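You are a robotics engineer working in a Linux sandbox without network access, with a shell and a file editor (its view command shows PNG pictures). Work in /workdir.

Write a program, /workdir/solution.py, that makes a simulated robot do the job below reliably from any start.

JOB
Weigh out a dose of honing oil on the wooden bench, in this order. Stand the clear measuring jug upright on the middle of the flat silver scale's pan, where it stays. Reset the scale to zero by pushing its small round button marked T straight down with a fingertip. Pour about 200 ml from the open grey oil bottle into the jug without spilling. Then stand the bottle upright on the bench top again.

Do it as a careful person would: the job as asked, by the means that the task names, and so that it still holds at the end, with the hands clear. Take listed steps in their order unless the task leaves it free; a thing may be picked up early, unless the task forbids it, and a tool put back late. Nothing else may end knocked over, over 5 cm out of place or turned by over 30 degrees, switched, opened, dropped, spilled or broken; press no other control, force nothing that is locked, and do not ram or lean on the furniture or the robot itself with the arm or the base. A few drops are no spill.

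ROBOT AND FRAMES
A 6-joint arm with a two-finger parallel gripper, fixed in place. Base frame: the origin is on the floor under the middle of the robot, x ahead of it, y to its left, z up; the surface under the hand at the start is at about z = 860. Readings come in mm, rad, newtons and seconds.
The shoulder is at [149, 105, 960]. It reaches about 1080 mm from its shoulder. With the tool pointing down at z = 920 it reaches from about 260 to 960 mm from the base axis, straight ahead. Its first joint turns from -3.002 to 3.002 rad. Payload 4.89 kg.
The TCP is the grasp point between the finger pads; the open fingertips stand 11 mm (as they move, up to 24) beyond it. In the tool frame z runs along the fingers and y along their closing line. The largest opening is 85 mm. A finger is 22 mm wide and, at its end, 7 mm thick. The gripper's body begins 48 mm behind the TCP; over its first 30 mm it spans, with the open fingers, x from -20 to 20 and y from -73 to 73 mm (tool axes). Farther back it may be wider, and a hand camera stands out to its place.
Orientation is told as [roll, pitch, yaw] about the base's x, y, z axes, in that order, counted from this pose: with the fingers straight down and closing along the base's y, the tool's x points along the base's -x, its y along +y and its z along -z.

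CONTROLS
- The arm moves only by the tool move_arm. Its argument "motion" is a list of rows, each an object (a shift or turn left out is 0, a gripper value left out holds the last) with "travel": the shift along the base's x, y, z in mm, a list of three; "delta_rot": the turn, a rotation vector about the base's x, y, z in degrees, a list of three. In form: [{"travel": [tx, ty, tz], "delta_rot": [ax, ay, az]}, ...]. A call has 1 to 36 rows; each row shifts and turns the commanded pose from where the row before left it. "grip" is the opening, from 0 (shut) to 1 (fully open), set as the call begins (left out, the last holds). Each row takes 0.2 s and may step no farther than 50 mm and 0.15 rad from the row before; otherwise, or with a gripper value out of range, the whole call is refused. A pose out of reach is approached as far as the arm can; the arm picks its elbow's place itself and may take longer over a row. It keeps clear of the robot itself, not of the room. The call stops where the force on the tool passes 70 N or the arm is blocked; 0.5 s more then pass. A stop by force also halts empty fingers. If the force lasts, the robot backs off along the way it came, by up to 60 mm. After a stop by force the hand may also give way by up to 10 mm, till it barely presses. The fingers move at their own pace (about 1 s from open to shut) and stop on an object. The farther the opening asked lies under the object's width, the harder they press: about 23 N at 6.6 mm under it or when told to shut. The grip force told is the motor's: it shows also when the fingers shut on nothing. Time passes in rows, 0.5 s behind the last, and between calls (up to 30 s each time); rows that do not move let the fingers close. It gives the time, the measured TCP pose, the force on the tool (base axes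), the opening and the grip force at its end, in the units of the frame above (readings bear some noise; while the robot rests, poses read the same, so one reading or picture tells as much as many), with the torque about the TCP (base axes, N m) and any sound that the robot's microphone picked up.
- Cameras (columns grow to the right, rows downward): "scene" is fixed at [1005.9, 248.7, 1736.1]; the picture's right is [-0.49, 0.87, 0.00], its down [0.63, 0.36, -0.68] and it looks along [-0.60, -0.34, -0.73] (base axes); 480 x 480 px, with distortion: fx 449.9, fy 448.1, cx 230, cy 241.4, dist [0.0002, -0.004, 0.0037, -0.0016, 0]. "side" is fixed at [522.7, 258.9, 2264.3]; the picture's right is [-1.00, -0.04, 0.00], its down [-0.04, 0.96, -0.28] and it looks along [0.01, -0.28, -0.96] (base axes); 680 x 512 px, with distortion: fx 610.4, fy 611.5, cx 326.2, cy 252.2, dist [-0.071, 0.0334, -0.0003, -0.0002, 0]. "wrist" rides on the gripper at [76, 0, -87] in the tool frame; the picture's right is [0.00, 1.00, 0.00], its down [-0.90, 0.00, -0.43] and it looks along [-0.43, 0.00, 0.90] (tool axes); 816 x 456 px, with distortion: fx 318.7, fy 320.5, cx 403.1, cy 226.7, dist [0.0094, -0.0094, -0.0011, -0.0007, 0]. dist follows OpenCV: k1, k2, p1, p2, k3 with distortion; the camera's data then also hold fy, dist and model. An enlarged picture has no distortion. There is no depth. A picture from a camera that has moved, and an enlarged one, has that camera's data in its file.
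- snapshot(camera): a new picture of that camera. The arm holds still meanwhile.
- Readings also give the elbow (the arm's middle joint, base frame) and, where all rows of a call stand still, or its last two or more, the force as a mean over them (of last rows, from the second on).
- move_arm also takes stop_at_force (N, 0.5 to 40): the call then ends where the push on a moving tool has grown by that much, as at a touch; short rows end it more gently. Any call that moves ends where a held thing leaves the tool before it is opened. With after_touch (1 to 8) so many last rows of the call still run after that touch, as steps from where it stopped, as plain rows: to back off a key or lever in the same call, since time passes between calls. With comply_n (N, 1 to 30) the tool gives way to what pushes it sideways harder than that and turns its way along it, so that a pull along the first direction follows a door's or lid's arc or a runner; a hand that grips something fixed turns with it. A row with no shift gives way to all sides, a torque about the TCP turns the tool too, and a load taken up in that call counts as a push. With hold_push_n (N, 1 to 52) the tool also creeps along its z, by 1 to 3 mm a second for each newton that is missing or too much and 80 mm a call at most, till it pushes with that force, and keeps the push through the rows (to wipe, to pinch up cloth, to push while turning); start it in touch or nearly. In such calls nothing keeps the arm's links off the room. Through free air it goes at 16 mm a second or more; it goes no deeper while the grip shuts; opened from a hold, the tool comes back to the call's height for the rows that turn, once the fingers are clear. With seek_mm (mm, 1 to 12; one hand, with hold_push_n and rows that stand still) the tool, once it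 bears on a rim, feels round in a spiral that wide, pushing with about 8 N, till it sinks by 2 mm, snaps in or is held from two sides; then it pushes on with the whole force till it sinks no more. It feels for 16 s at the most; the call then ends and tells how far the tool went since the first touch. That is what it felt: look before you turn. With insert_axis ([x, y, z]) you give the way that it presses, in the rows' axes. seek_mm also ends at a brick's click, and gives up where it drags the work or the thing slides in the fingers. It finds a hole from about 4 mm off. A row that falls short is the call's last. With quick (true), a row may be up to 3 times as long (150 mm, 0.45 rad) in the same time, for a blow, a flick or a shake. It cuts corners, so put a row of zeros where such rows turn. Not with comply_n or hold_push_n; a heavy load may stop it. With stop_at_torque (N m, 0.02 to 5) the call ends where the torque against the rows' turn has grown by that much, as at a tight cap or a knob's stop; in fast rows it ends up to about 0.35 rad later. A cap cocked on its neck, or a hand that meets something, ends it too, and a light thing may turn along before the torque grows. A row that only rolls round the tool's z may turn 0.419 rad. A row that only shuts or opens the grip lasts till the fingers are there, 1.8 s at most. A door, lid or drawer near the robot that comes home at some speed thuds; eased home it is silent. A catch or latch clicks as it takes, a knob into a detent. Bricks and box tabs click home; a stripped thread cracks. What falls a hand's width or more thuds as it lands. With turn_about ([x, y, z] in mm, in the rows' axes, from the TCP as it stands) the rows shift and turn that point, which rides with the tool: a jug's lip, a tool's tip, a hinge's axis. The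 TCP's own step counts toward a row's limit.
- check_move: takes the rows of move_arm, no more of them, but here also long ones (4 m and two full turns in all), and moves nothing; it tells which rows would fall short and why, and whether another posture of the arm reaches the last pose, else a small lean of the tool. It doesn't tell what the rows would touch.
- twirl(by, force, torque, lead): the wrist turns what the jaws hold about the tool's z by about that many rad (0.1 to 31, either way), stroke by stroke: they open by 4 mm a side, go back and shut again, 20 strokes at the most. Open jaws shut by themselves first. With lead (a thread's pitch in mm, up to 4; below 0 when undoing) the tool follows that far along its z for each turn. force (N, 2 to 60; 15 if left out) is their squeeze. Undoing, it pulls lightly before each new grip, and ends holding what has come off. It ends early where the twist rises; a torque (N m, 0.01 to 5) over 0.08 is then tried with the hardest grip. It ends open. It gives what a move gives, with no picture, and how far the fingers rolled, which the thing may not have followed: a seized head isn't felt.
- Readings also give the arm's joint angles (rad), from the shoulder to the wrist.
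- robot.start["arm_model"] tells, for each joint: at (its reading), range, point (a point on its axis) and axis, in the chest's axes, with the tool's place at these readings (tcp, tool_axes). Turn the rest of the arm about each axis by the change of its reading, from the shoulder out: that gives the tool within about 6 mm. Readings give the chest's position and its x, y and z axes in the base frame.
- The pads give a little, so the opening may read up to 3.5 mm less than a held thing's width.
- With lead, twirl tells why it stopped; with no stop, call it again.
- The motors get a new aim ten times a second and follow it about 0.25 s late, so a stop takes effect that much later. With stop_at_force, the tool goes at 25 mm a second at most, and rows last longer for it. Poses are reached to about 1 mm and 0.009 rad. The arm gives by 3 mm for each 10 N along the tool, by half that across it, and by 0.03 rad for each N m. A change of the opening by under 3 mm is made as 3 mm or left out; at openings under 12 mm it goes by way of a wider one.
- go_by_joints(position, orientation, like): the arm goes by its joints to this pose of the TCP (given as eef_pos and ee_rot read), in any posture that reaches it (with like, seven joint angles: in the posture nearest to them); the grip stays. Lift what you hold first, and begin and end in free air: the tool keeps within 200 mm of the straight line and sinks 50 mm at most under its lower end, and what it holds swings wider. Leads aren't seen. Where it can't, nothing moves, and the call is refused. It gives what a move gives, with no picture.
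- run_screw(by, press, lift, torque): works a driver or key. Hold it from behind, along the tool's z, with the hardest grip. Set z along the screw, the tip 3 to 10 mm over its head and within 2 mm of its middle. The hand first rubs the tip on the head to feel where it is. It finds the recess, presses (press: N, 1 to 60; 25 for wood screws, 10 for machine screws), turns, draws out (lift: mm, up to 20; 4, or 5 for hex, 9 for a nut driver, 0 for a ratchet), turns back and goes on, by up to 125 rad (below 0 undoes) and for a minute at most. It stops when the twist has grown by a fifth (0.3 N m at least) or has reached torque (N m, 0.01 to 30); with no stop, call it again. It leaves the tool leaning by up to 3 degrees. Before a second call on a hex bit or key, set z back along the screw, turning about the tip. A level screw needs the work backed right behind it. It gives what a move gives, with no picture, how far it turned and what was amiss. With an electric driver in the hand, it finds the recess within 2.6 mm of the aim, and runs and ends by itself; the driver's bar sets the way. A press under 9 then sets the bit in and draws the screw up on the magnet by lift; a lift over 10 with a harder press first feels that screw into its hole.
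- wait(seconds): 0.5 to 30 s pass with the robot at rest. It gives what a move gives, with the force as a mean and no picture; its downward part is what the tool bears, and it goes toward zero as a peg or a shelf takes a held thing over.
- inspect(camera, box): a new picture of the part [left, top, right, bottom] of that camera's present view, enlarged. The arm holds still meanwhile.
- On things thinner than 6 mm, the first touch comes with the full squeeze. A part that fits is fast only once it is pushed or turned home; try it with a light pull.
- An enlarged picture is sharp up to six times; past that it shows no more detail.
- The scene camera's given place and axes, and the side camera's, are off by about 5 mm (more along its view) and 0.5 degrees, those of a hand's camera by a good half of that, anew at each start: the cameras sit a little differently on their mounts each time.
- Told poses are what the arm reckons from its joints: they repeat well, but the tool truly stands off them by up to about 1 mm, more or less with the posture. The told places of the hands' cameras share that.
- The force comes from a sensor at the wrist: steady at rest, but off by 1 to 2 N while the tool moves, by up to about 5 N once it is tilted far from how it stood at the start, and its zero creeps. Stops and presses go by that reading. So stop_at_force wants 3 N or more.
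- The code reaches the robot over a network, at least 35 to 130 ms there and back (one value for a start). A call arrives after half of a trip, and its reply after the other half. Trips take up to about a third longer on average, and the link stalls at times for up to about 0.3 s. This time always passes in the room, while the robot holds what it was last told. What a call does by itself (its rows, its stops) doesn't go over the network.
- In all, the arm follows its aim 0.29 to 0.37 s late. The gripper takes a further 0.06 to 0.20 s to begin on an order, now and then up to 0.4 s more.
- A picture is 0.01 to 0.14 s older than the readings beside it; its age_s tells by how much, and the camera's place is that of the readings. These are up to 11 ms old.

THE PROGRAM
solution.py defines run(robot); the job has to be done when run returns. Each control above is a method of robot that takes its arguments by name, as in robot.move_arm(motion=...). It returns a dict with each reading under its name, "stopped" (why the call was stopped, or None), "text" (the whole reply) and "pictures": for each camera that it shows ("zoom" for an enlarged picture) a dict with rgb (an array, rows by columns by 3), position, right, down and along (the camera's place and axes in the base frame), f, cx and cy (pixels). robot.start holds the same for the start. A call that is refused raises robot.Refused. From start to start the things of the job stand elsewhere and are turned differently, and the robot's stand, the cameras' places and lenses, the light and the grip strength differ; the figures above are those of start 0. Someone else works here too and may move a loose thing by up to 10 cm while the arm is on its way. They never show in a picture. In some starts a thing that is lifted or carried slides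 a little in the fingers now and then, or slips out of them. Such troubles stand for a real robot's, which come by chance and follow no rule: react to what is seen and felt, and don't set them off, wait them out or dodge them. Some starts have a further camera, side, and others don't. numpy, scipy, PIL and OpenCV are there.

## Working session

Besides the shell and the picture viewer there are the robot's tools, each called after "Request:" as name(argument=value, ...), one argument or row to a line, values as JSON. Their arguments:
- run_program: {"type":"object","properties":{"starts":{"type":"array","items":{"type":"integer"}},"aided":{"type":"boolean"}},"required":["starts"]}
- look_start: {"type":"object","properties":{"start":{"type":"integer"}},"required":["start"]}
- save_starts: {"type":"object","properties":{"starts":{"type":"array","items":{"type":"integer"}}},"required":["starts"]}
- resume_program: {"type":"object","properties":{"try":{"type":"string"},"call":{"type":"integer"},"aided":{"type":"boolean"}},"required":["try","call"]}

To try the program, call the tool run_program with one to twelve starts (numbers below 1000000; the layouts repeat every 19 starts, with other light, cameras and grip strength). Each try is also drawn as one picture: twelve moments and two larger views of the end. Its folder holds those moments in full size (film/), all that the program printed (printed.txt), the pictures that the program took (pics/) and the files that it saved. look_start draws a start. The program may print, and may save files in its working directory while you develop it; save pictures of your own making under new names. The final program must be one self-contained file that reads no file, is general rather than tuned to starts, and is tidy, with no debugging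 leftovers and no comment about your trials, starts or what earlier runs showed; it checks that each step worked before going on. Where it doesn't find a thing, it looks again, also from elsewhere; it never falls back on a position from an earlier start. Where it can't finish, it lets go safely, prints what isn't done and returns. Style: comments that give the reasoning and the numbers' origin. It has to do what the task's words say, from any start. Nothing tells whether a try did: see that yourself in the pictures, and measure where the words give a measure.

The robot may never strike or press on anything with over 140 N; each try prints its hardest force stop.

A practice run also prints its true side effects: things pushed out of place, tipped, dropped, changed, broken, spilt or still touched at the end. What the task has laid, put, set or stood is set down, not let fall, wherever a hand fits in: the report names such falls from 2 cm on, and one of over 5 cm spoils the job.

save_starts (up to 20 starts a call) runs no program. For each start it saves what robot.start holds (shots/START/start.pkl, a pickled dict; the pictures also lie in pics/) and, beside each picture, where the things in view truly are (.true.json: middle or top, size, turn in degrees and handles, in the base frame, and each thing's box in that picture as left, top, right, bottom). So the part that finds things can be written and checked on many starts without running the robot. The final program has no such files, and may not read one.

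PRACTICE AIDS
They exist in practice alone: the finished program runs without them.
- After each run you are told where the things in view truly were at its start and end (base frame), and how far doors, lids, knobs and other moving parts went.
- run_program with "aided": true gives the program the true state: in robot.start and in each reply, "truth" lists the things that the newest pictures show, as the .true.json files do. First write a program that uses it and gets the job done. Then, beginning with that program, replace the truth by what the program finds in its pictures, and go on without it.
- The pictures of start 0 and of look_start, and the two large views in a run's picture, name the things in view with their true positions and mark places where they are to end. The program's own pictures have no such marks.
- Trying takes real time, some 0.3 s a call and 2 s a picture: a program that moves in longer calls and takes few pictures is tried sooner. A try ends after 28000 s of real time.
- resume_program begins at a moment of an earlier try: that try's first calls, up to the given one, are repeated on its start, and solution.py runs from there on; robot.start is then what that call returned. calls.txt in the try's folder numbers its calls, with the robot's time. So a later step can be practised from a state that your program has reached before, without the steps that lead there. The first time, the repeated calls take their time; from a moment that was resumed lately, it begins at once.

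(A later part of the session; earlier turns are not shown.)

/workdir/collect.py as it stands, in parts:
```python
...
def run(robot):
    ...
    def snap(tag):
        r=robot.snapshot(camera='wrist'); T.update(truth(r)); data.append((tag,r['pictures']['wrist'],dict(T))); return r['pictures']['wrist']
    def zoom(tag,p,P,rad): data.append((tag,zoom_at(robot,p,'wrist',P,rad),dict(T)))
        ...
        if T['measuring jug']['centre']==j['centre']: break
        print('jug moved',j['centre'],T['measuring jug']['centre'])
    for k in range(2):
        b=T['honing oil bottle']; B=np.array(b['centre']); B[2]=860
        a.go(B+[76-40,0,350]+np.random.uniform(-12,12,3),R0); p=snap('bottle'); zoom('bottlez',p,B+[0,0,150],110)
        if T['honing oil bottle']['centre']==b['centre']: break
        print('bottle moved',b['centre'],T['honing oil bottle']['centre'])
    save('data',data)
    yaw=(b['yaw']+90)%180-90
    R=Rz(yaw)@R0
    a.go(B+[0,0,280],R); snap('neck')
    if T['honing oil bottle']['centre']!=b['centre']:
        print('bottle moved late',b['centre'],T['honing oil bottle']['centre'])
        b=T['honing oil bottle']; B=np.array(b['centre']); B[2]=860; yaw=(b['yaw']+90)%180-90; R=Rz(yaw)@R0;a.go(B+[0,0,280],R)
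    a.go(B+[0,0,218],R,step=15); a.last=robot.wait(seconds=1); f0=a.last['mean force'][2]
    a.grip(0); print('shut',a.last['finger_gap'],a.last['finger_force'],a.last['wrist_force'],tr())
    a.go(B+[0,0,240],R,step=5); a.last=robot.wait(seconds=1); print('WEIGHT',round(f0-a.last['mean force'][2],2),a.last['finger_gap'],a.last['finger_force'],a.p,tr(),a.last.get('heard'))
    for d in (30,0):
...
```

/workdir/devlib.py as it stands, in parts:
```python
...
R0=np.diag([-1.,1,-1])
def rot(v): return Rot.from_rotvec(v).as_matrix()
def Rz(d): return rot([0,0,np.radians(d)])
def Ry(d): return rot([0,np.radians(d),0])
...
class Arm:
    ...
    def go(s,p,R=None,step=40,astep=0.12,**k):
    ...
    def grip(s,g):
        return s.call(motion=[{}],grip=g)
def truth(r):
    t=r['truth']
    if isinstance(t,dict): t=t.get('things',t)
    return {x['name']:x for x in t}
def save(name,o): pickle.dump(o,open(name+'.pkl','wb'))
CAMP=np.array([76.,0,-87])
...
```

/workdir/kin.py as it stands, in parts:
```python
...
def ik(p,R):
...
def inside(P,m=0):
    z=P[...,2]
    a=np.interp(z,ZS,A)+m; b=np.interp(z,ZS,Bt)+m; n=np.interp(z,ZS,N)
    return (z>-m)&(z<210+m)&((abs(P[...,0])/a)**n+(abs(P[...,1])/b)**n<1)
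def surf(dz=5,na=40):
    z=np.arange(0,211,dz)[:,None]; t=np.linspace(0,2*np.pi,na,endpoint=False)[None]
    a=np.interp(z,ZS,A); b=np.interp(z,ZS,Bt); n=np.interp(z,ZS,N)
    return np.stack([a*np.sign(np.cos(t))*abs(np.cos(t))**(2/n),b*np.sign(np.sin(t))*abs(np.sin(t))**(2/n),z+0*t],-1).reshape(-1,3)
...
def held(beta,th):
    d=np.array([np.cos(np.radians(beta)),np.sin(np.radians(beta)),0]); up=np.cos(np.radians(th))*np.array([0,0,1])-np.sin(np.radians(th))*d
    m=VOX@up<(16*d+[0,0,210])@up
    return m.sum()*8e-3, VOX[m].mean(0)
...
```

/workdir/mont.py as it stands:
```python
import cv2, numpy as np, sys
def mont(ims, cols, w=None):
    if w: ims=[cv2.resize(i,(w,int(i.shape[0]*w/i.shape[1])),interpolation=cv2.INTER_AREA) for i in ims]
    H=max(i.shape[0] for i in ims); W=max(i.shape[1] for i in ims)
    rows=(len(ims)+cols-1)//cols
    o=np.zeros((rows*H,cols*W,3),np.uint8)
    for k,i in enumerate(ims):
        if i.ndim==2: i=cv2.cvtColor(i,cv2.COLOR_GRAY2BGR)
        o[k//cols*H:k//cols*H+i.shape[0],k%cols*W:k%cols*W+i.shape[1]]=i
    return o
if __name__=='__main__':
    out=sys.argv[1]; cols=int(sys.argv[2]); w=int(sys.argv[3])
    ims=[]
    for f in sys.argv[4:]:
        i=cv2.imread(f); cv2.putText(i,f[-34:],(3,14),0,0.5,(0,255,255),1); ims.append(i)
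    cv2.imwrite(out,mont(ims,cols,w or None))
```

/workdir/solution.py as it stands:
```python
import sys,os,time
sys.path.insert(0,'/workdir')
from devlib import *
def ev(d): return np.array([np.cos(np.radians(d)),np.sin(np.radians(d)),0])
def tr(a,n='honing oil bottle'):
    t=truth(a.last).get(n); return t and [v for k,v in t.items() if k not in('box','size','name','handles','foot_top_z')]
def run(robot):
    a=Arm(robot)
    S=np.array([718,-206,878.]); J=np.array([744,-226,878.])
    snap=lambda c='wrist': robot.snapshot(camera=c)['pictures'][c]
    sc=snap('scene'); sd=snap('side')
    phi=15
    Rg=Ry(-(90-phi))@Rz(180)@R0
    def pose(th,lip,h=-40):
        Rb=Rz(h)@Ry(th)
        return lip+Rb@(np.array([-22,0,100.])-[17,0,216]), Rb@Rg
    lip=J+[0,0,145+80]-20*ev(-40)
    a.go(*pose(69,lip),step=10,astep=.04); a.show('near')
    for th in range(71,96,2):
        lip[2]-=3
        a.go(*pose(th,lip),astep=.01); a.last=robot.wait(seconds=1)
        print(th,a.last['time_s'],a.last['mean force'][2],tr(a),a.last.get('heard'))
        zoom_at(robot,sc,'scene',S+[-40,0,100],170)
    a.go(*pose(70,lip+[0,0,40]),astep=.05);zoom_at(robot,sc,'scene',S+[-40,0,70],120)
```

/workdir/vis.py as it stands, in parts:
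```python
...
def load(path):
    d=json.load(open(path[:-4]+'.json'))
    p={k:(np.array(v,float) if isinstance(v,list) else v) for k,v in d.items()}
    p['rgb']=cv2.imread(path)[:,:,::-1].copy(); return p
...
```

Request:
resume_program(
  try="009_start0",
  call=77,
  aided=true,
)

```text
start 0: the program ran to its end; ended at 152 s after 44 calls; force stops 0; side effects: motor oil tipped; motor oil is still touched; picture: runs/010_start0/film.png
truly, at the start (base frame, mm): measuring jug middle [503.0, -449.0, 932.0], turned 89.0 degrees; parts scale pan top [718.0, -206.0, 878.0], turned -90.0 degrees; parts scale tare button middle [614.0, -261.0, 879.0], slid to -0.0 (shut 0.0, open 2.0); honing oil bottle middle [600.0, 195.0, 971.0], turned -109.0 degrees; checking bench top top [790.0, -180.0, 860.0], turned 90.0 degrees
truly, at the end (base frame, mm): measuring jug middle [756.0, -217.0, 950.0], turned 26.0 degrees; parts scale tare button middle [614.0, -261.0, 879.0], slid to -0.0 (shut 0.0, open 2.0); honing oil bottle middle [648.0, -146.0, 1084.0], turned -40.0 degrees; checking bench top top [790.0, -180.0, 860.0], turned 90.0 degrees; parts scale middle [700.0, -206.0, 869.0], turned -90.0 degrees; honed gear blank middle [741.0, 29.0, 884.0], turned 110.0 degrees; gauge plunger middle [953.0, -180.0, 1056.0], slid to -0.0 (shut 0.0, open 28.0); honed gear blank middle [839.0, 29.0, 884.0], turned -20.0 degrees; honed gear blank middle [741.0, 129.0, 884.0], turned 140.0 degrees; blue peg tray middle [790.0, 129.0, 893.0], turned -90.0 degrees; honed gear blank middle [839.0, 129.0, 884.0], turned -70.0 degrees; honed gear blank middle [741.0, 229.0, 884.0], turned 90.0 degrees
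truly, parts that move: parts scale tare button slides from 0 (shut) to 2 (open) mm: -0 at the start, -0 to -0 on the way, -0 at the end; gauge plunger slides from 0 (shut) to 28 (open) mm: -0 at the start, -0 to -0 on the way, -0 at the end
near t 107.7 [635.4, -134.6, 1098.7] [0.003, 0.105, 2.443] F [0.4, 0.2, -9.4] M [-0.06, 0.0, -0.03] gap 57.2 22.5 None [-0.447, 0.152, 0.0, 1.548, 1.803, 1.6, -2.892] []
71 110.8 -9.15 [[647.0, -146.0, 1082.0], -40.0, 70] None
73 114.0 -9.36 [[648.0, -145.0, 1083.0], -40.0, 72] None
75 117.1 -8.85 [[646.0, -145.0, 1084.0], -41.0, 74] None
77 120.3 -8.19 [[647.0, -145.0, 1085.0], -41.0, 76] None
79 123.5 -7.99 [[647.0, -146.0, 1086.0], -39.0, 78] None
81 126.6 -8.1 [[646.0, -145.0, 1087.0], -43.0, 80] None
83 129.8 -7.77 [[647.0, -145.0, 1088.0], -38.0, 82] None
85 132.9 -7.18 [[646.0, -145.0, 1087.0], -41.0, 84] None
87 136.1 -7.31 [[646.0, -146.0, 1089.0], -46.0, 86] None
89 139.3 -6.14 [[647.0, -146.0, 1089.0], -32.0, 88] None
91 142.4 -6.31 [[648.0, -146.0, 1090.0], 170.0, 90] None
93 145.6 -5.22 [[649.0, -146.0, 1091.0], 143.0, 92] None
95 148.8 -4.83 [[649.0, -148.0, 1091.0], 142.0, 94] None
```

```bash
cd /workdir; python3 mont.py v/a.png 4 420 $(ls runs/010_start0/pics/*zoom.png | tail -14 | sed -n '1,8p;10p;12,14p')
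```

```text
(no output)
```

View /workdir/v/a.png

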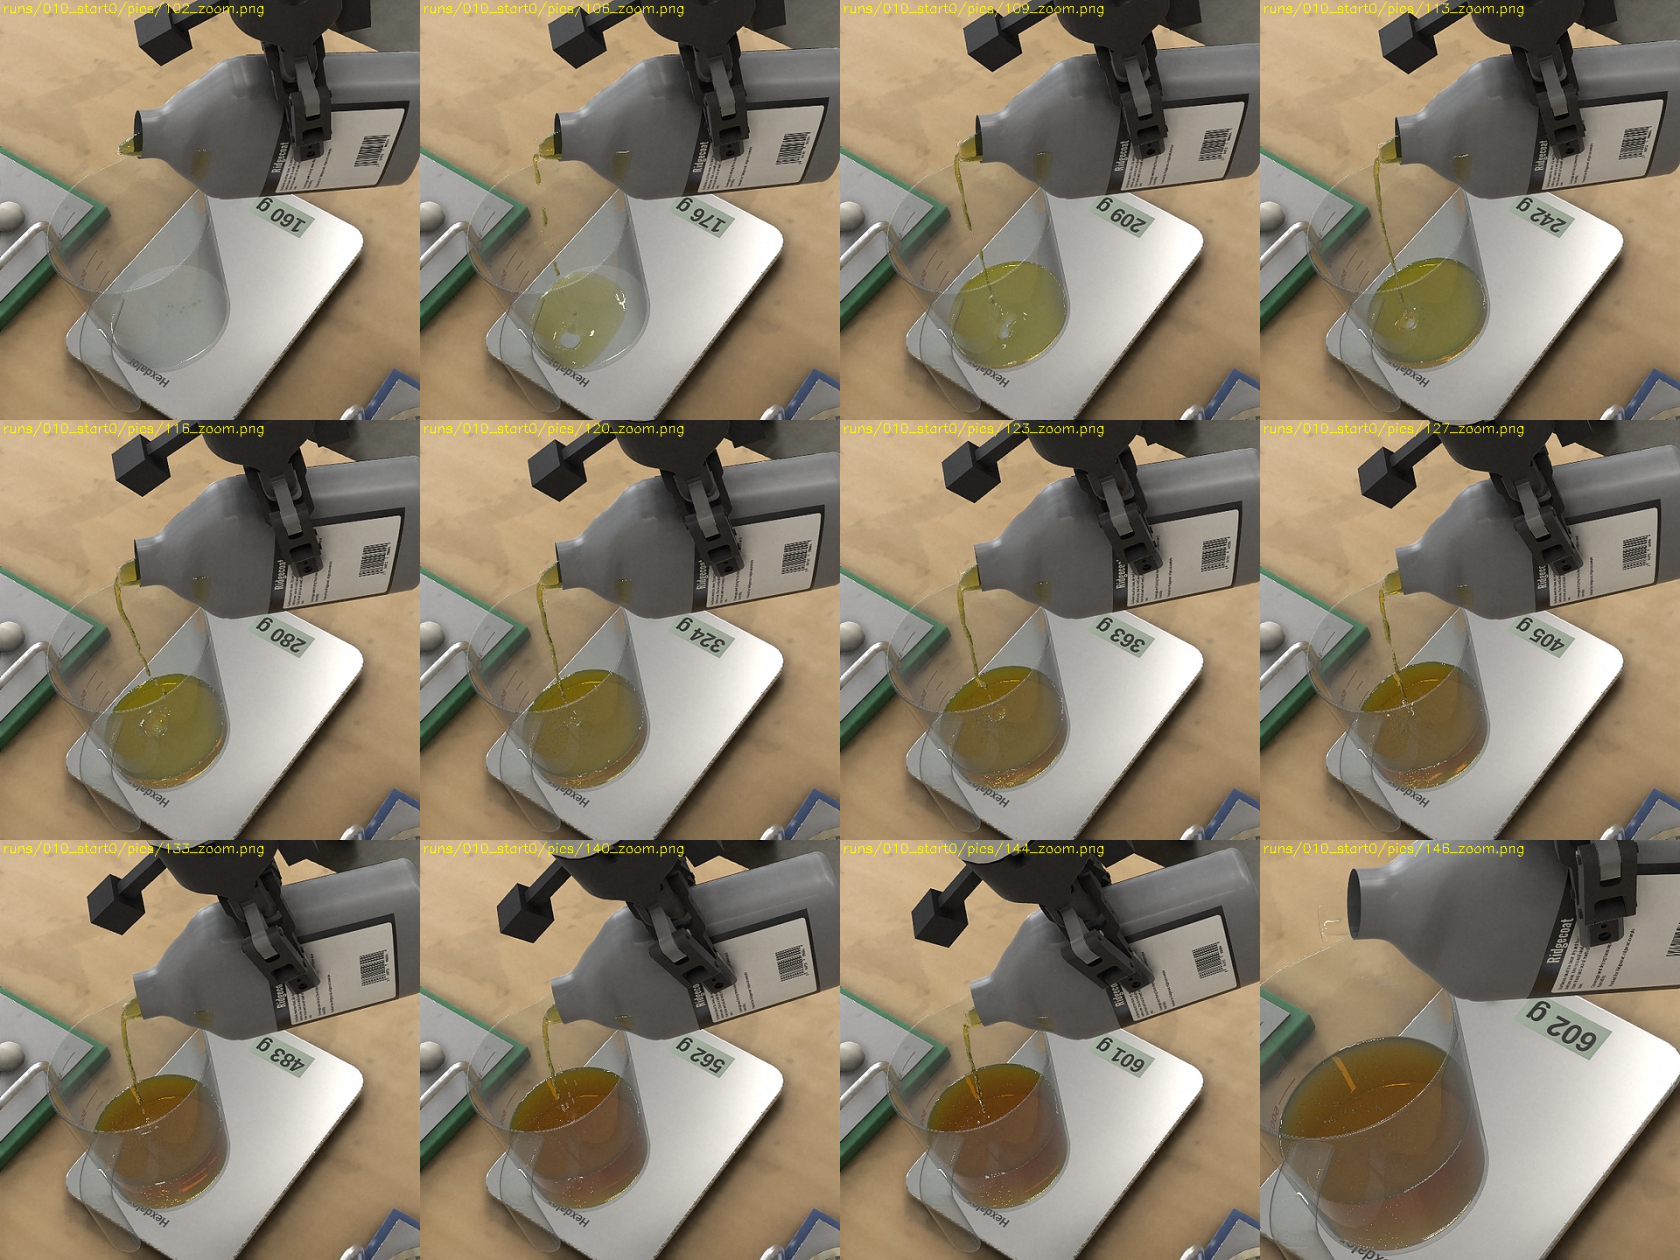

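```bash
cd /workdir
cat > search1.py <<'E'
from kin import *
import itertools
SP=surf(4,48); SP=np.vstack([SP]+[SP[-48:]+[0,0,k] for k in(5,9,13)])
def ev(d): return np.array([np.cos(np.radians(d)),np.sin(np.radians(d)),0])
def body(beta,gam,th): return Rz(gam)@Ry(th)@Rz(-beta)
def lipheight(beta,th,f=-15,m=14):
    P=(SP-(17*ev(beta)+[0,0,223]))@body(beta,0,th).T+[f,0,0]
    r=np.hypot(P[:,0],P[:,1]); dr=abs(r-60); s=dr<m
    return (np.sqrt(m*m-dr[s]**2)-P[s,2]).max()
DISP=np.array([[-102.5+a,b,0] for a in(-11,11) for b in(-28,0,28)])
PANS=[(590,-180),(816,-130),(810,-130),(768,-241),(704,-80),(645,-180)]
def margin(phi,tx,tz,beta,gam,th,h):
    Rb=body(beta,gam,th); lip=np.array([0,0,145+h])-15*ev(gam); o=lip-Rb@(17*ev(beta)+[0,0,223])
    R=Rb@Ry(-(90-phi))@Rz(180)@R0; p=o+Rb@[tx,0,tz]; c=p+R@CAMP
    d=(DISP-c)@R; zz=d@[-.4305,0,.9026]; u=d[:,1]/zz; v=d@[-.9026,0,-.4305]/zz
    if (zz<=0).any(): return -99,p,R,0
    m=min(np.degrees(np.arctan(1.2)-np.arctan(abs(u).max())),np.degrees(np.arctan(.66)+np.arctan(v.min())),np.degrees(np.arctan(.1)-np.arctan(v.max())))
    if m<0: return m,p,R,0
    D=(DISP-c); D/=np.linalg.norm(D,axis=1)[:,None]
    Q=SP[SP[:,2]<=210]@Rb.T+o-c; Q/=np.linalg.norm(Q,axis=1)[:,None]
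    t=np.linspace(10,200,60)[:,None,None]
    if inside((c+t*D-o)@Rb).any(): return -1,p,R,0
    m=min(m,np.degrees(np.arccos((D@Q.T).max())))
    k=(145-c[2])/D[:,2]; X=c+k[:,None]*D
    return m,p,R,np.hypot(X[:,0],X[:,1]).min()
if __name__=='__main__':
  res=[]
  TH=(66,76,86)
  for beta in range(-90,91,15):
    H={th:max(25,lipheight(beta,th)) for th in TH}; print(beta,{k:round(v) for k,v in H.items()})
    for phi,(tx,tz),gam in itertools.product((5,15,25,35),((-22,100),(-22,120)),range(-150,151,10)):
        ms=[];Q=[];rr=[]
        for th in TH:
            m,p,R,r=margin(phi,tx,tz,beta,gam,th,H[th]); ms.append(m); rr.append(r)
            if m<2: break
            for s in PANS: Q.append(ik(p+[s[0],s[1],878],R))
        if min(ms)<2 or any(q is None for q in Q): continue
        Q=np.array(Q)
        res.append((round(min(ms),1),beta,phi,tz,gam,round(min(rr)),'el',Q[:,2].min().round(2),Q[:,2].max().round(2),'q5',Q[:,4].min().round(2),Q[:,4].max().round(2),'q6',Q[:,5].min().round(2),Q[:,5].max().round(2)))
  for r in sorted(res,reverse=True)[:45]: print(*r)
E
python3 search1.py
```

```text
-90 {66: 45, 76: 32, 86: 25}
-75 {66: 49, 76: 36, 86: 25}
-60 {66: 59, 76: 43, 86: 30}
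-45 {66: 70, 76: 51, 86: 35}
-30 {66: 78, 76: 57, 86: 39}
-15 {66: 81, 76: 60, 86: 41}
0 {66: 80, 76: 59, 86: 41}
15 {66: 81, 76: 60, 86: 41}
30 {66: 78, 76: 57, 86: 39}
45 {66: 70, 76: 51, 86: 35}
60 {66: 59, 76: 43, 86: 30}
75 {66: 49, 76: 36, 86: 25}
90 {66: 45, 76: 32, 86: 25}
6.8 45 25 120 10 54 el 1.24 2.12 q5 2.22 2.41 q6 -3.13 3.13
6.8 -45 25 120 -10 54 el 0.69 1.63 q5 1.02 1.31 q6 1.91 2.35
6.2 30 15 120 30 68 el 1.47 2.16 q5 1.6 2.07 q6 2.01 2.37
6.2 -30 15 120 -30 68 el 1.24 1.98 q5 1.05 1.17 q6 2.55 3.0
5.8 60 15 120 -30 46 el 0.39 1.71 q5 2.22 2.46 q6 -2.29 -1.89
4.9 60 25 120 -10 47 el 0.81 1.91 q5 2.36 2.51 q6 -2.6 -2.26
4.6 30 5 100 40 86 el 1.64 2.21 q5 1.22 1.81 q6 1.65 2.05
4.6 -30 5 100 -40 86 el 1.58 2.23 q5 1.0 1.14 q6 -2.96 3.1
4.4 45 25 120 0 51 el 1.07 2.03 q5 2.27 2.38 q6 -3.13 3.13
4.4 -45 25 120 0 51 el 0.43 1.52 q5 1.1 1.42 q6 1.78 2.22
4.3 30 5 120 50 79 el 1.58 2.12 q5 1.15 1.72 q6 1.49 1.89
4.3 -30 5 120 -50 79 el 1.57 2.23 q5 1.05 1.26 q6 -3.12 -2.69
4.0 30 15 120 40 70 el 1.5 2.13 q5 1.48 2.01 q6 1.79 2.14
4.0 -30 15 120 -40 70 el 1.34 2.05 q5 1.03 1.11 q6 -3.08 3.01
3.9 60 5 120 -40 49 el 0.19 1.65 q5 2.22 2.49 q6 -2.19 -1.72
3.8 45 15 100 20 78 el 1.61 2.34 q5 1.94 2.35 q6 2.31 2.7
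3.8 -45 15 100 -20 78 el 1.18 1.9 q5 0.84 1.12 q6 2.01 2.56
3.7 60 15 100 -20 63 el 0.88 1.94 q5 2.33 2.53 q6 -2.49 -2.07
3.7 45 15 120 0 60 el 1.28 2.16 q5 2.25 2.37 q6 -3.07 3.03
3.7 -45 15 120 0 60 el 0.7 1.61 q5 0.97 1.31 q6 1.73 2.24
3.4 60 15 100 -10 68 el 1.15 2.11 q5 2.45 2.58 q6 -2.8 -2.34
3.4 45 15 120 20 68 el 1.55 2.29 q5 1.97 2.35 q6 2.35 2.72
3.4 45 15 120 10 64 el 1.43 2.24 q5 2.13 2.37 q6 2.65 3.03
3.4 -45 15 120 -10 64 el 0.91 1.73 q5 0.89 1.21 q6 1.87 2.39
3.4 -45 15 120 -20 68 el 1.1 1.85 q5 0.84 1.11 q6 2.04 2.57
3.4 -60 15 100 10 68 el 0.11 1.42 q5 1.03 1.38 q6 1.44 1.9
3.2 30 5 120 40 78 el 1.6 2.19 q5 1.25 1.83 q6 1.7 2.08
3.2 -30 5 120 -40 78 el 1.52 2.18 q5 1.0 1.14 q6 -2.97 3.1
3.0 30 25 120 20 56 el 1.25 2.06 q5 1.89 2.19 q6 2.35 2.76
3.0 15 5 120 50 71 el 1.33 1.89 q5 1.19 1.65 q6 1.38 1.8
3.0 -15 5 120 -50 71 el 1.37 2.13 q5 1.31 1.55 q6 -2.93 -2.56
3.0 -30 25 120 -20 56 el 0.92 1.78 q5 1.12 1.32 q6 2.33 2.74
2.9 45 25 120 20 58 el 1.39 2.18 q5 2.12 2.41 q6 2.51 2.92
2.9 45 15 100 10 74 el 1.5 2.29 q5 2.12 2.37 q6 2.61 3.02
2.9 15 5 120 60 69 el 1.28 1.82 q5 1.17 1.6 q6 1.19 1.61
2.9 -15 5 120 -60 69 el 1.36 2.1 q5 1.33 1.65 q6 -2.69 -2.33
2.9 -45 25 120 -20 58 el 0.89 1.74 q5 0.94 1.2 q6 2.06 2.5
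2.9 -45 15 100 -10 74 el 1.0 1.78 q5 0.9 1.22 q6 1.85 2.38
2.8 75 15 100 -30 63 el 0.2 1.64 q5 2.28 2.53 q6 -1.93 -1.56
2.8 60 15 120 -20 51 el 0.78 1.89 q5 2.34 2.53 q6 -2.5 -2.09
2.8 30 15 120 20 65 el 1.41 2.16 q5 1.73 2.11 q6 2.24 2.63
2.8 30 5 120 60 78 el 1.55 2.05 q5 1.07 1.61 q6 1.29 1.69
2.8 30 5 120 30 77 el 1.58 2.23 q5 1.38 1.93 q6 1.91 2.28
2.8 -30 15 120 -20 65 el 1.13 1.9 q5 1.05 1.24 q6 2.32 2.79
2.8 -30 5 120 -30 77 el 1.43 2.11 q5 0.97 1.1 q6 2.57 3.09
```

```bash
cd /workdir; sed -e 's/def margin(phi,tx,tz,beta,gam,th,h):/def margin(phi,tx,tz,beta,gam,th,h,flip=180):/' -e 's/@Rz(180)@R0; p=o/@Rz(flip)@R0; p=o/' -e 's/np.arctan(.1)-np.arctan(v.max()))/np.min(np.arctan(.22+np.maximum(0,abs(u)-.6)*.5)-np.arctan(v)))/' search1.py | sed '/^if __name__/,$d' > s2.py; cat >> s2.py <<'E'
if __name__=='__main__':
  TH=(66,76,86)
  for flip in (0,180):
   res=[]
   for beta in range(0,91,10):
    H={th:max(25,lipheight(beta,th)) for th in TH}
    for phi,(tx,tz) in itertools.product((10,20,25,30,40,50),((-22,100),(-22,115),(-22,130))):
        if flip and phi>30: continue
        best=[]
        for th in TH:
            best.append(max((round(margin(phi,tx,tz,beta,gam,th,H[th],flip)[0],1),gam) for gam in range(-90,91,10)))
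        res.append((min(best)[0],flip,'beta',beta,'phi',phi,'tz',tz,best))
   for r in sorted(res,reverse=True)[:16]: print(*r)
E
time python3 s2.py | sed 's/np.float64//g'
```

```text
9.1 0 beta 70 phi 10 tz 130 [((9.1), -20), ((9.4), -30), ((9.4), -20)]
8.9 0 beta 50 phi 10 tz 115 [((8.9), 10), ((9.3), 10), ((9.4), 10)]
8.7 0 beta 50 phi 10 tz 130 [((8.7), 10), ((9.4), 10), ((9.5), 10)]
8.5 0 beta 40 phi 10 tz 130 [((8.5), 30), ((9.8), 30), ((9.7), 30)]
7.9 0 beta 50 phi 20 tz 130 [((9.9), 10), ((10.4), 10), ((7.9), 10)]
7.8 0 beta 60 phi 10 tz 115 [((7.8), 0), ((8.4), -10), ((9.1), -10)]
7.3 0 beta 60 phi 20 tz 130 [((9.4), 0), ((9.5), -10), ((7.3), 0)]
7.3 0 beta 60 phi 10 tz 130 [((7.3), -10), ((8.4), -10), ((9.2), -10)]
6.9 0 beta 70 phi 10 tz 115 [((9.7), -20), ((9.7), -20), ((6.9), -10)]
6.7 0 beta 80 phi 10 tz 130 [((12.6), -60), ((9.6), -40), ((6.7), -30)]
6.6 0 beta 70 phi 20 tz 130 [((11.0), -20), ((10.3), -20), ((6.6), -10)]
6.6 0 beta 40 phi 10 tz 115 [((9.0), 30), ((9.7), 30), ((6.6), 20)]
6.5 0 beta 50 phi 10 tz 100 [((8.9), 10), ((9.2), 10), ((6.5), 0)]
6.4 0 beta 30 phi 10 tz 130 [((11.7), 80), ((9.4), 60), ((6.4), 40)]
6.3 0 beta 60 phi 10 tz 100 [((8.5), 0), ((8.9), 0), ((6.3), 0)]
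6.1 0 beta 40 phi 20 tz 130 [((10.3), 30), ((10.8), 30), ((6.1), 20)]
12.2 180 beta 30 phi 10 tz 130 [((12.2), 50), ((12.7), 40), ((12.2), 30)]
11.3 180 beta 40 phi 20 tz 130 [((12.1), 30), ((12.1), 20), ((11.3), 10)]
10.1 180 beta 50 phi 20 tz 130 [((10.3), 20), ((11.1), 0), ((10.1), 0)]
10.0 180 beta 70 phi 10 tz 130 [((12.7), -70), ((15.3), -40), ((10.0), -30)]
9.5 180 beta 40 phi 10 tz 115 [((9.7), 30), ((9.5), 20), ((10.1), 20)]
9.0 180 beta 30 phi 10 tz 115 [((11.0), 50), ((11.0), 40), ((9.0), 30)]
8.7 180 beta 70 phi 10 tz 115 [((10.6), -40), ((12.8), -40), ((8.7), -30)]
8.6 180 beta 60 phi 10 tz 130 [((8.6), -80), ((11.5), -10), ((12.9), -20)]
8.5 180 beta 50 phi 25 tz 130 [((10.4), 10), ((11.6), 0), ((8.5), 0)]
8.5 180 beta 30 phi 20 tz 130 [((10.9), 50), ((10.9), 30), ((8.5), 20)]
8.4 180 beta 20 phi 10 tz 130 [((13.1), 70), ((10.2), 50), ((8.4), 40)]
8.3 180 beta 50 phi 10 tz 115 [((8.3), 20), ((10.2), 10), ((10.9), 0)]
8.2 180 beta 60 phi 20 tz 130 [((8.8), -20), ((12.6), -20), ((8.2), -20)]
8.2 180 beta 50 phi 20 tz 115 [((8.9), 20), ((9.3), 0), ((8.2), 0)]
8.1 180 beta 50 phi 10 tz 100 [((8.1), 20), ((8.5), 10), ((9.0), 0)]
8.1 180 beta 40 phi 25 tz 130 [((11.5), 30), ((11.0), 20), ((8.1), 10)]
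real	0m2.605s
user	0m2.704s
sys	0m0.045s
```

```bash
cd /workdir
python3 - <<'E'
s=open('collect.py').read()
s=s[:s.index("    yaw=(b['yaw']+90)%180-90\n    R=")]
s+='''
    def inhand(n,tag):
        t=truth(a.last).get(n)
        if t is None: print(tag,'none'); return None
        v=(np.array(t['centre'])-a.p)@a.R
        log.append((tag,a.last['time_s'],v.round().tolist(),t['tilt'],t['foot_top_z'][0],a.last['finger_gap'],a.last['wrist_force'][2],a.last.get('heard'),a.last['stopped']))
        return v
    def report():
        V=np.array([l[2] for l in log])
        if np.ptp(V,axis=0).max()>7:
            for l in log: print(*l)
        else: print('steady',log[0])
    for k in range(3):
        j=T['measuring jug']; J=np.array(j['centre'])-16*ev(j['yaw']); J[2]=1005
        dy=(-45-j['yaw']+180)%360-180
        yaw=min((j['yaw']+180*k for k in range(-2,3)),key=lambda y:max(abs(y+55),abs(y+dy+25)))
        az=j['yaw']+90
        R=rot(np.radians(3.35)*ev(az+90))@Rz(yaw)@R0
        G=J+56.5*ev(az)+[0,0,-20]
        a.go([G[0],G[1],1200],R0,grip=.5);a.go(G+[0,0,120],R); a.go(G+[0,0,50],R); snap('pinch')
        if T['measuring jug']['centre']==j['centre']: break
        print('jug moved late',j['centre'],T['measuring jug']['centre'])
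    a.go(G,R,step=15); a.grip(0); log=[]; snap('held')
    for z in (10,30,60,100):
        a.go(G+[0,0,z],R,step=15); inhand('measuring jug','up')
    S=np.array(T['parts scale pan']['top'])
    for f in (.25,.5,.75,1):
        d=Rz(dy*f); G2=(J+[0,0,100])*(1-f)+f*(S+[0,0,200])+d@(G-J); a.go(G2,d@R); inhand('measuring jug','go')
    snap('held'); a.go(G2-[0,0,45],step=15); inhand('measuring jug','down')
    a.go(a.p-[0,0,16],step=2,stop_at_force=4); report()
    a.grip(.5); a.go(a.p+[0,0,150],step=30)
    a.go(S+[-30,0,370],R0,grip=1); p=snap('onscale'); zoom('onscalez',p,S+[-17,0,70],140)
    for k in range(3):
        b=T['honing oil bottle']; B=np.array(b['centre']); B[2]=860; yaw=(b['yaw']+90)%180-90; R=Rz(yaw)@R0
        a.go(B+[0,0,350],R);a.go(B+[0,0,280],R); snap('neck')
        if T['honing oil bottle']['centre']==b['centre']: break
        print('bottle moved late',b['centre'],T['honing oil bottle']['centre'])
    save('data',data)
    a.go(B+[0,0,218],R,step=15); a.last=robot.wait(seconds=1); f0=a.last['mean force'][2]
    a.grip(0); log=[]
    a.go(B+[0,0,230],R,step=5); a.last=robot.wait(seconds=1); print('WEIGHT',round(f0-a.last['mean force'][2],2),a.last['finger_force'])
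    for v in ((0,0,245),(0,0,275),(0,0,330),(-60,60,330),(-100,120,330),(-60,60,330),(0,0,330),(0,0,235)):
        a.go(B+v,R,step=10); inhand('honing oil bottle','b')
    report()
    a.go(B+[0,0,210],R,step=3,stop_at_force=9); a.grip(1); a.go(B+[0,0,300],R)
'''
open('solution.py','w').write(s)
E
```

```text
(no output)
```

Request:
run_program(
  starts=[7,8,9,10,11,13,14],
  aided=true,
)

```text
start 7: the program ran to its end; ended at 85 s after 57 calls; force stops 0; side effects: none; picture: runs/011_start7/film.png
truly, at the start (base frame, mm): measuring jug middle [448.0, -418.0, 932.0], turned 80.0 degrees; parts scale pan top [791.0, -130.0, 878.0], turned -90.0 degrees; parts scale tare button middle [687.0, -185.0, 879.0], slid to -0.0 (shut 0.0, open 2.0); honing oil bottle middle [678.0, 87.0, 971.0], turned -109.0 degrees; checking bench top top [790.0, -130.0, 860.0], turned 90.0 degrees
truly, at the end (base frame, mm): measuring jug middle [800.0, -141.0, 950.0], turned -53.0 degrees; parts scale pan top [791.0, -130.0, 878.0], turned -90.0 degrees; parts scale tare button middle [687.0, -185.0, 879.0], slid to -0.0 (shut 0.0, open 2.0); honing oil bottle middle [680.0, 87.0, 971.0], turned -108.0 degrees; checking bench top top [790.0, -130.0, 860.0], turned 90.0 degrees; honed gear blank middle [814.0, 105.0, 884.0], turned 110.0 degrees; honed gear blank middle [814.0, 205.0, 884.0], turned 140.0 degrees; honed gear blank middle [912.0, 105.0, 884.0], turned -20.0 degrees; blue peg tray middle [863.0, 205.0, 893.0], turned -90.0 degrees; gauge plunger middle [953.0, -130.0, 1056.0], slid to -0.0 (shut 0.0, open 28.0); parts scale middle [773.0, -130.0, 869.0], turned -90.0 degrees; honed gear blank middle [814.0, 305.0, 884.0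], turned 90.0 degrees; honed gear blank middle [912.0, 205.0, 884.0], turned -70.0 degrees; honed gear blank middle [912.0, 305.0, 884.0], turned -120.0 degrees; lid middle [530.0, 400.0, 871.0], turned 90.0 degrees
truly, parts that move: parts scale tare button slides from 0 (shut) to 2 (open) mm: -0 at the start, -0 to -0 on the way, -0 at the end; gauge plunger slides from 0 (shut) to 28 (open) mm: -0 at the start, -0 to -0 on the way, -0 at the end; top bench drawer slides from 0 (shut) to 420 (open) mm: 0 at the start, 0 to 0 on the way, 0 at the end; demagnetiser switch turns from 0 (shut) to 90 (open) degrees: 0 at the start, 0 to 0 on the way, 0 at the end
steady ('up', 30.9, [-15.0, -53.0, 57.0], 1, 867.0, 5.2, -2.1, None, None)
WEIGHT 9.6 28.7
steady ('b', 64.0, [-0.0, -1.0, 112.0], 0, 884.0, 34.0, -9.6, None, None)

start 8: the program ran to its end; ended at 78 s after 57 calls; force stops 0; side effects: none; picture: runs/011_start8/film.png
truly, at the start (base frame, mm): measuring jug middle [574.0, -373.0, 932.0], turned -82.0 degrees; parts scale pan top [718.0, -174.0, 878.0], turned -90.0 degrees; parts scale tare button middle [614.0, -229.0, 879.0], slid to -0.0 (shut 0.0, open 2.0); honing oil bottle middle [551.0, 98.0, 971.0], turned 29.0 degrees; checking bench top top [790.0, -130.0, 860.0], turned 90.0 degrees
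truly, at the end (base frame, mm): measuring jug middle [729.0, -184.0, 950.0], turned -48.0 degrees; parts scale pan top [718.0, -174.0, 878.0], turned -90.0 degrees; parts scale tare button middle [614.0, -229.0, 879.0], slid to -0.0 (shut 0.0, open 2.0); honing oil bottle middle [551.0, 99.0, 971.0], turned 29.0 degrees; checking bench top top [790.0, -130.0, 860.0], turned 90.0 degrees; honed gear blank middle [741.0, 61.0, 884.0], turned 110.0 degrees; honed gear blank middle [741.0, 161.0, 884.0], turned 140.0 degrees; honed gear blank middle [741.0, 261.0, 884.0], turned 90.0 degrees; blue peg tray middle [790.0, 161.0, 893.0], turned -90.0 degrees; honed gear blank middle [839.0, 61.0, 884.0], turned -20.0 degrees; honed gear blank middle [839.0, 161.0, 884.0], turned -70.0 degrees; lid middle [530.0, 400.0, 871.0], turned 90.0 degrees; parts scale middle [700.0, -174.0, 869.0], turned -90.0 degrees; honed gear blank middle [839.0, 261.0, 884.0], turned -120.0 degrees
truly, parts that move: parts scale tare button slides from 0 (shut) to 2 (open) mm: -0 at the start, -0 to -0 on the way, -0 at the end; gauge plunger slides from 0 (shut) to 28 (open) mm: -0 at the start, -0 to -0 on the way, -0 at the end; demagnetiser switch turns from 0 (shut) to 90 (open) degrees: 0 at the start, 0 to 0 on the way, 0 at the end; top bench drawer slides from 0 (shut) to 420 (open) mm: 0 at the start, 0 to 0 on the way, 0 at the end
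steady ('up', 27.1, [-14.0, -52.0, 56.0], 1, 867.0, 5.1, -2.2, None, None)
WEIGHT 9.78 21.4
steady ('b', 57.1, [0.0, -0.0, 112.0], 0, 884.0, 34.0, -9.5, None, None)

start 9: the program ran to its end; ended at 79 s after 57 calls; force stops 0; side effects: none; picture: runs/011_start9/film.png
truly, at the start (base frame, mm): measuring jug middle [537.0, -431.0, 932.0], turned -2.0 degrees; parts scale pan top [661.0, -130.0, 878.0], turned -90.0 degrees; parts scale tare button middle [557.0, -185.0, 879.0], slid to -0.0 (shut 0.0, open 2.0); honing oil bottle middle [441.0, 70.0, 971.0], turned 15.0 degrees; checking bench top top [790.0, -130.0, 860.0], turned 90.0 degrees
truly, at the end (base frame, mm): measuring jug middle [672.0, -140.0, 950.0], turned -46.0 degrees; parts scale pan top [661.0, -130.0, 878.0], turned -90.0 degrees; parts scale tare button middle [557.0, -185.0, 879.0], slid to -0.0 (shut 0.0, open 2.0); honing oil bottle middle [441.0, 69.0, 971.0], turned 15.0 degrees; checking bench top top [790.0, -130.0, 860.0], turned 90.0 degrees; honed gear blank middle [684.0, 105.0, 884.0], turned 110.0 degrees; honed gear blank middle [684.0, 205.0, 884.0], turned 140.0 degrees; parts scale middle [643.0, -130.0, 869.0], turned -90.0 degrees; blue peg tray middle [733.0, 205.0, 893.0], turned -90.0 degrees; honed gear blank middle [684.0, 305.0, 884.0], turned 90.0 degrees; honed gear blank middle [782.0, 105.0, 884.0], turned -20.0 degrees; lid middle [530.0, 400.0, 871.0], turned 90.0 degrees
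truly, parts that move: parts scale tare button slides from 0 (shut) to 2 (open) mm: -0 at the start, -0 to -0 on the way, -0 at the end; gauge plunger slides from 0 (shut) to 28 (open) mm: -0 at the start, -0 to -0 on the way, -0 at the end; top bench drawer slides from 0 (shut) to 420 (open) mm: 0 at the start, 0 to 0 on the way, 0 at the end
steady ('up', 28.6, [-15.0, -53.0, 57.0], 1, 866.0, 5.3, -1.9, None, None)
WEIGHT 9.49 30.9
steady ('b', 59.0, [1.0, -1.0, 112.0], 1, 885.0, 33.9, -9.0, None, None)

start 10: the program ran to its end; ended at 82 s after 57 calls; force stops 0; side effects: none; picture: runs/011_start10/film.png
truly, at the start (base frame, mm): measuring jug middle [473.0, -414.0, 932.0], turned 65.0 degrees; parts scale pan top [659.0, -130.0, 878.0], turned -90.0 degrees; parts scale tare button middle [555.0, -185.0, 879.0], slid to -0.0 (shut 0.0, open 2.0); honing oil bottle middle [446.0, 173.0, 971.0], turned -128.0 degrees; checking bench top top [790.0, -130.0, 860.0], turned 90.0 degrees
truly, at the end (base frame, mm): measuring jug middle [670.0, -140.0, 950.0], turned -49.0 degrees; parts scale pan top [659.0, -130.0, 878.0], turned -90.0 degrees; parts scale tare button middle [555.0, -185.0, 879.0], slid to -0.0 (shut 0.0, open 2.0); honing oil bottle middle [440.0, 164.0, 971.0], turned -128.0 degrees; checking bench top top [790.0, -130.0, 860.0], turned 90.0 degrees; honed gear blank middle [682.0, 205.0, 884.0], turned 140.0 degrees; honed gear blank middle [682.0, 105.0, 884.0], turned 110.0 degrees; lid middle [530.0, 400.0, 871.0], turned 90.0 degrees; honed gear blank middle [682.0, 305.0, 884.0], turned 90.0 degrees; blue peg tray middle [731.0, 205.0, 893.0], turned -90.0 degrees; honed gear blank middle [780.0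, 205.0, 884.0], turned -70.0 degrees; honed gear blank middle [780.0, 105.0, 884.0], turned -20.0 degrees
truly, parts that move: parts scale tare button slides from 0 (shut) to 2 (open) mm: -0 at the start, -0 to -0 on the way, -0 at the end; gauge plunger slides from 0 (shut) to 28 (open) mm: -0 at the start, -0 to -0 on the way, -0 at the end; top bench drawer slides from 0 (shut) to 420 (open) mm: 0 at the start, 0 to 0 on the way, 0 at the end
steady ('up', 29.2, [-15.0, -53.0, 55.0], 1, 869.0, 5.3, -1.9, None, None)
WEIGHT 10.44 44.6
b 62.0 [-0.0, 1.0, 111.0] 0 884.0 33.9 -9.7 None None
b 63.4 [11.0, -2.0, 164.0] 0 860.0 14.3 -0.1 None stopped in row 3: the held thing left the tool; the commanded pose is now the measured one
b 65.3 [11.0, -1.0, 219.0] 0 860.0 0.0 -0.8 None None
b 67.8 [21.0, -85.0, 219.0] 0 860.0 0.0 -0.2 None None
b 70.1 [43.0, -152.0, 220.0] 0 860.0 0.0 -0.1 None None
b 72.4 [22.0, -87.0, 219.0] 0 860.0 0.0 -0.1 None None
b 74.8 [9.0, -1.0, 219.0] 0 860.0 0.0 -0.1 None None
b 77.5 [12.0, 1.0, 135.0] 0 860.0 0.0 29.0 None None

start 11: the program ran to its end; ended at 92 s after 57 calls; force stops 0; side effects: jug tipped; picture: runs/011_start11/film.png
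truly, at the start (base frame, mm): measuring jug middle [489.0, -581.0, 932.0], turned -169.0 degrees; parts scale pan top [645.0, -180.0, 878.0], turned -90.0 degrees; parts scale tare button middle [541.0, -235.0, 879.0], slid to -0.0 (shut 0.0, open 2.0); honing oil bottle middle [528.0, 79.0, 971.0], turned -88.0 degrees; checking bench top top [790.0, -180.0, 860.0], turned 90.0 degrees
truly, at the end (base frame, mm): measuring jug middle [588.0, -583.0, 908.0], turned -136.0 degrees; parts scale pan top [645.0, -180.0, 878.0], turned -90.0 degrees; parts scale tare button middle [541.0, -235.0, 879.0], slid to -0.0 (shut 0.0, open 2.0); honing oil bottle middle [529.0, 80.0, 971.0], turned -88.0 degrees; checking bench top top [790.0, -180.0, 860.0], turned 90.0 degrees; honed gear blank middle [668.0, 55.0, 884.0], turned 110.0 degrees; honed gear blank middle [668.0, 155.0, 884.0], turned 140.0 degrees; blue peg tray middle [717.0, 155.0, 893.0], turned -90.0 degrees; honed gear blank middle [668.0, 255.0, 884.0], turned 90.0 degrees; honed gear blank middle [766.0, 55.0, 884.0], turned -20.0 degrees; honed gear blank middle [766.0, 155.0, 884.0], turned -70.0 degrees; lid middle [530.0, 350.0, 871.0], turned 90.0 degrees; parts scale middle [627.0, -180.0, 869.0], turned -90.0 degrees; honed gear blank middle [766.0, 255.0, 884.0], turned -120.0 degrees
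truly, parts that move: parts scale tare button slides from 0 (shut) to 2 (open) mm: -0 at the start, -0 to -0 on the way, -0 at the end; gauge plunger slides from 0 (shut) to 28 (open) mm: -0 at the start, -0 to -0 on the way, -0 at the end; top bench drawer slides from 0 (shut) to 420 (open) mm: 0 at the start, 0 to 0 on the way, 0 at the end; demagnetiser switch turns from 0 (shut) to 90 (open) degrees: 0 at the start, 0 to 0 on the way, 0 at the end
up 35.1 [-15.0, -53.0, 57.0] 1 866.0 5.1 -2.0 None None
up 36.3 [-15.0, -53.0, 56.0] 0 890.0 5.1 -1.8 None None
up 37.5 [-15.0, -52.0, 57.0] 1 919.0 5.1 -2.1 None None
up 38.8 [-15.0, -53.0, 56.0] 1 958.0 5.1 -2.1 None None
go 40.9 [-14.0, -53.0, 56.0] 1 951.0 5.1 -1.5 None None
go 42.3 [-157.0, 47.0, 163.0] 86 811.0 0.0 -0.6 thud stopped in row 4: the held thing left the tool; the commanded pose is now the measured one
go 44.2 [-289.0, -141.0, 167.0] 86 811.0 0.0 0.4 None None
go 46.0 [-247.0, -371.0, 173.0] 86 811.0 0.0 -0.3 None None
down 47.7 [-247.0, -373.0, 127.0] 86 811.0 0.0 0.7 None None
WEIGHT 10.34 30.5
steady ('b', 71.0, [0.0, 1.0, 112.0], 1, 884.0, 33.9, -9.4, None, None)

start 13: the program ran to its end; ended at 82 s after 57 calls; force stops 0; side effects: none; picture: runs/011_start13/film.png
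truly, at the start (base frame, mm): measuring jug middle [455.0, -530.0, 932.0], turned -67.0 degrees; parts scale pan top [792.0, -180.0, 878.0], turned -90.0 degrees; parts scale tare button middle [688.0, -235.0, 879.0], slid to -0.0 (shut 0.0, open 2.0); honing oil bottle middle [633.0, 210.0, 971.0], turned 80.0 degrees; checking bench top top [790.0, -180.0, 860.0], turned 90.0 degrees
truly, at the end (base frame, mm): measuring jug middle [803.0, -190.0, 950.0], turned -48.0 degrees; parts scale pan top [792.0, -180.0, 878.0], turned -90.0 degrees; parts scale tare button middle [688.0, -235.0, 879.0], slid to -0.0 (shut 0.0, open 2.0); honing oil bottle middle [635.0, 209.0, 971.0], turned 80.0 degrees; checking bench top top [790.0, -180.0, 860.0], turned 90.0 degrees; honed gear blank middle [815.0, 255.0, 884.0], turned 90.0 degrees; lid middle [530.0, 350.0, 871.0], turned 90.0 degrees; honed gear blank middle [815.0, 155.0, 884.0], turned 140.0 degrees; honed gear blank middle [815.0, 55.0, 884.0], turned 110.0 degrees; blue peg tray middle [864.0, 155.0, 893.0], turned -90.0 degrees; honed gear blank middle [913.0, 255.0, 884.0], turned -120.0 degrees; honed gear blank middle [913.0, 155.0, 884.0], turned -70.0 degrees; sponge middle [864.0, 400.0, 876.0]; honed gear blank middle [913.0, 55.0, 884.0], turned -20.0 degrees
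truly, parts that move: parts scale tare button slides from 0 (shut) to 2 (open) mm: -0 at the start, -0 to -0 on the way, -0 at the end; gauge plunger slides from 0 (shut) to 28 (open) mm: -0 at the start, -0 to -0 on the way, -0 at the end; top bench drawer slides from 0 (shut) to 420 (open) mm: 0 at the start, 0 to 0 on the way, 0 at the end; demagnetiser switch turns from 0 (shut) to 90 (open) degrees: 0 at the start, 0 to 0 on the way, 0 at the end
steady ('up', 30.9, [-14.0, -53.0, 57.0], 1, 866.0, 5.2, -1.4, None, None)
WEIGHT 9.56 24.8
steady ('b', 62.1, [-0.0, -1.0, 111.0], 0, 884.0, 34.0, -9.3, None, None)

start 14: the program ran to its end; ended at 86 s after 57 calls; force stops 0; side effects: none; picture: runs/011_start14/film.png
truly, at the start (base frame, mm): measuring jug middle [559.0, -133.0, 932.0], turned 116.0 degrees; parts scale pan top [816.0, -130.0, 878.0], turned -90.0 degrees; parts scale tare button middle [712.0, -185.0, 879.0], slid to -0.0 (shut 0.0, open 2.0); honing oil bottle middle [719.0, 96.0, 971.0], turned 112.0 degrees; checking bench top top [840.0, -130.0, 860.0], turned 90.0 degrees
truly, at the end (base frame, mm): measuring jug middle [826.0, -140.0, 950.0], turned -49.0 degrees; parts scale pan top [816.0, -130.0, 878.0], turned -90.0 degrees; parts scale tare button middle [712.0, -185.0, 879.0], slid to -0.0 (shut 0.0, open 2.0); honing oil bottle middle [723.0, 99.0, 971.0], turned 112.0 degrees; checking bench top top [840.0, -130.0, 860.0], turned 90.0 degrees; honed gear blank middle [839.0, 105.0, 884.0], turned 110.0 degrees; honed gear blank middle [839.0, 205.0, 884.0], turned 140.0 degrees; honed gear blank middle [937.0, 105.0, 884.0], turned -20.0 degrees; blue peg tray middle [888.0, 205.0, 893.0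], turned -90.0 degrees; honed gear blank middle [839.0, 305.0, 884.0], turned 90.0 degrees; honed gear blank middle [937.0, 205.0, 884.0], turned -70.0 degrees; parts scale middle [798.0, -130.0, 869.0], turned -90.0 degrees; gauge plunger middle [1003.0, -130.0, 1056.0], slid to -0.0 (shut 0.0, open 28.0); honed gear blank middle [937.0, 305.0, 884.0], turned -120.0 degrees; lid middle [580.0, 400.0, 871.0], turned 90.0 degrees
truly, parts that move: parts scale tare button slides from 0 (shut) to 2 (open) mm: -0 at the start, -0 to -0 on the way, -0 at the end; gauge plunger slides from 0 (shut) to 28 (open) mm: -0 at the start, -0 to -0 on the way, -0 at the end; demagnetiser switch turns from 0 (shut) to 90 (open) degrees: 0 at the start, 0 to 0 on the way, 0 at the end
steady ('up', 29.0, [-15.0, -53.0, 56.0], 1, 869.0, 5.3, -1.7, None, None)
WEIGHT 9.5 34.4
b 65.9 [1.0, 5.0, 135.0] 0 860.0 16.0 1.6 None stopped in row 2: the held thing left the tool; the commanded pose is now the measured one
b 66.5 [2.0, 4.0, 137.0] 0 860.0 0.0 -0.1 None stopped in row 1: the held thing left the tool; the commanded pose is now the measured one
b 69.0 [2.0, 4.0, 219.0] 0 860.0 0.0 -0.1 None None
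b 71.7 [-78.0, 38.0, 219.0] 0 860.0 0.0 0.2 None None
b 74.1 [-148.0, 53.0, 219.0] 0 860.0 0.0 -0.1 None None
b 76.5 [-76.0, 38.0, 220.0] 0 860.0 0.0 0.0 None None
b 79.1 [1.0, 4.0, 219.0] 0 860.0 0.0 -0.1 None None
b 81.8 [2.0, 4.0, 135.0] 0 860.0 0.0 22.5 None None
```

```bash
cd /workdir; cp solution.py collect2.py
python3 - <<'E'
import pickle,cv2
from mont import mont
d=pickle.load(open('runs/011_start11/data.pkl','rb'))
print([x[0] for x in d])
ims=[cv2.imread('runs/011_start11/film/'+f) for f in sorted(__import__('os').listdir('runs/011_start11/film'))]
cv2.imwrite('v/a.png',mont([ims[5],ims[6],ims[11]],3))
E
```

```text
['survey', 'survey', 'survey', 'scale', 'scalez', 'jug', 'jugz', 'bottle', 'bottlez', 'pinch', 'held', 'held', 'onscale', 'onscalez', 'neck']
```

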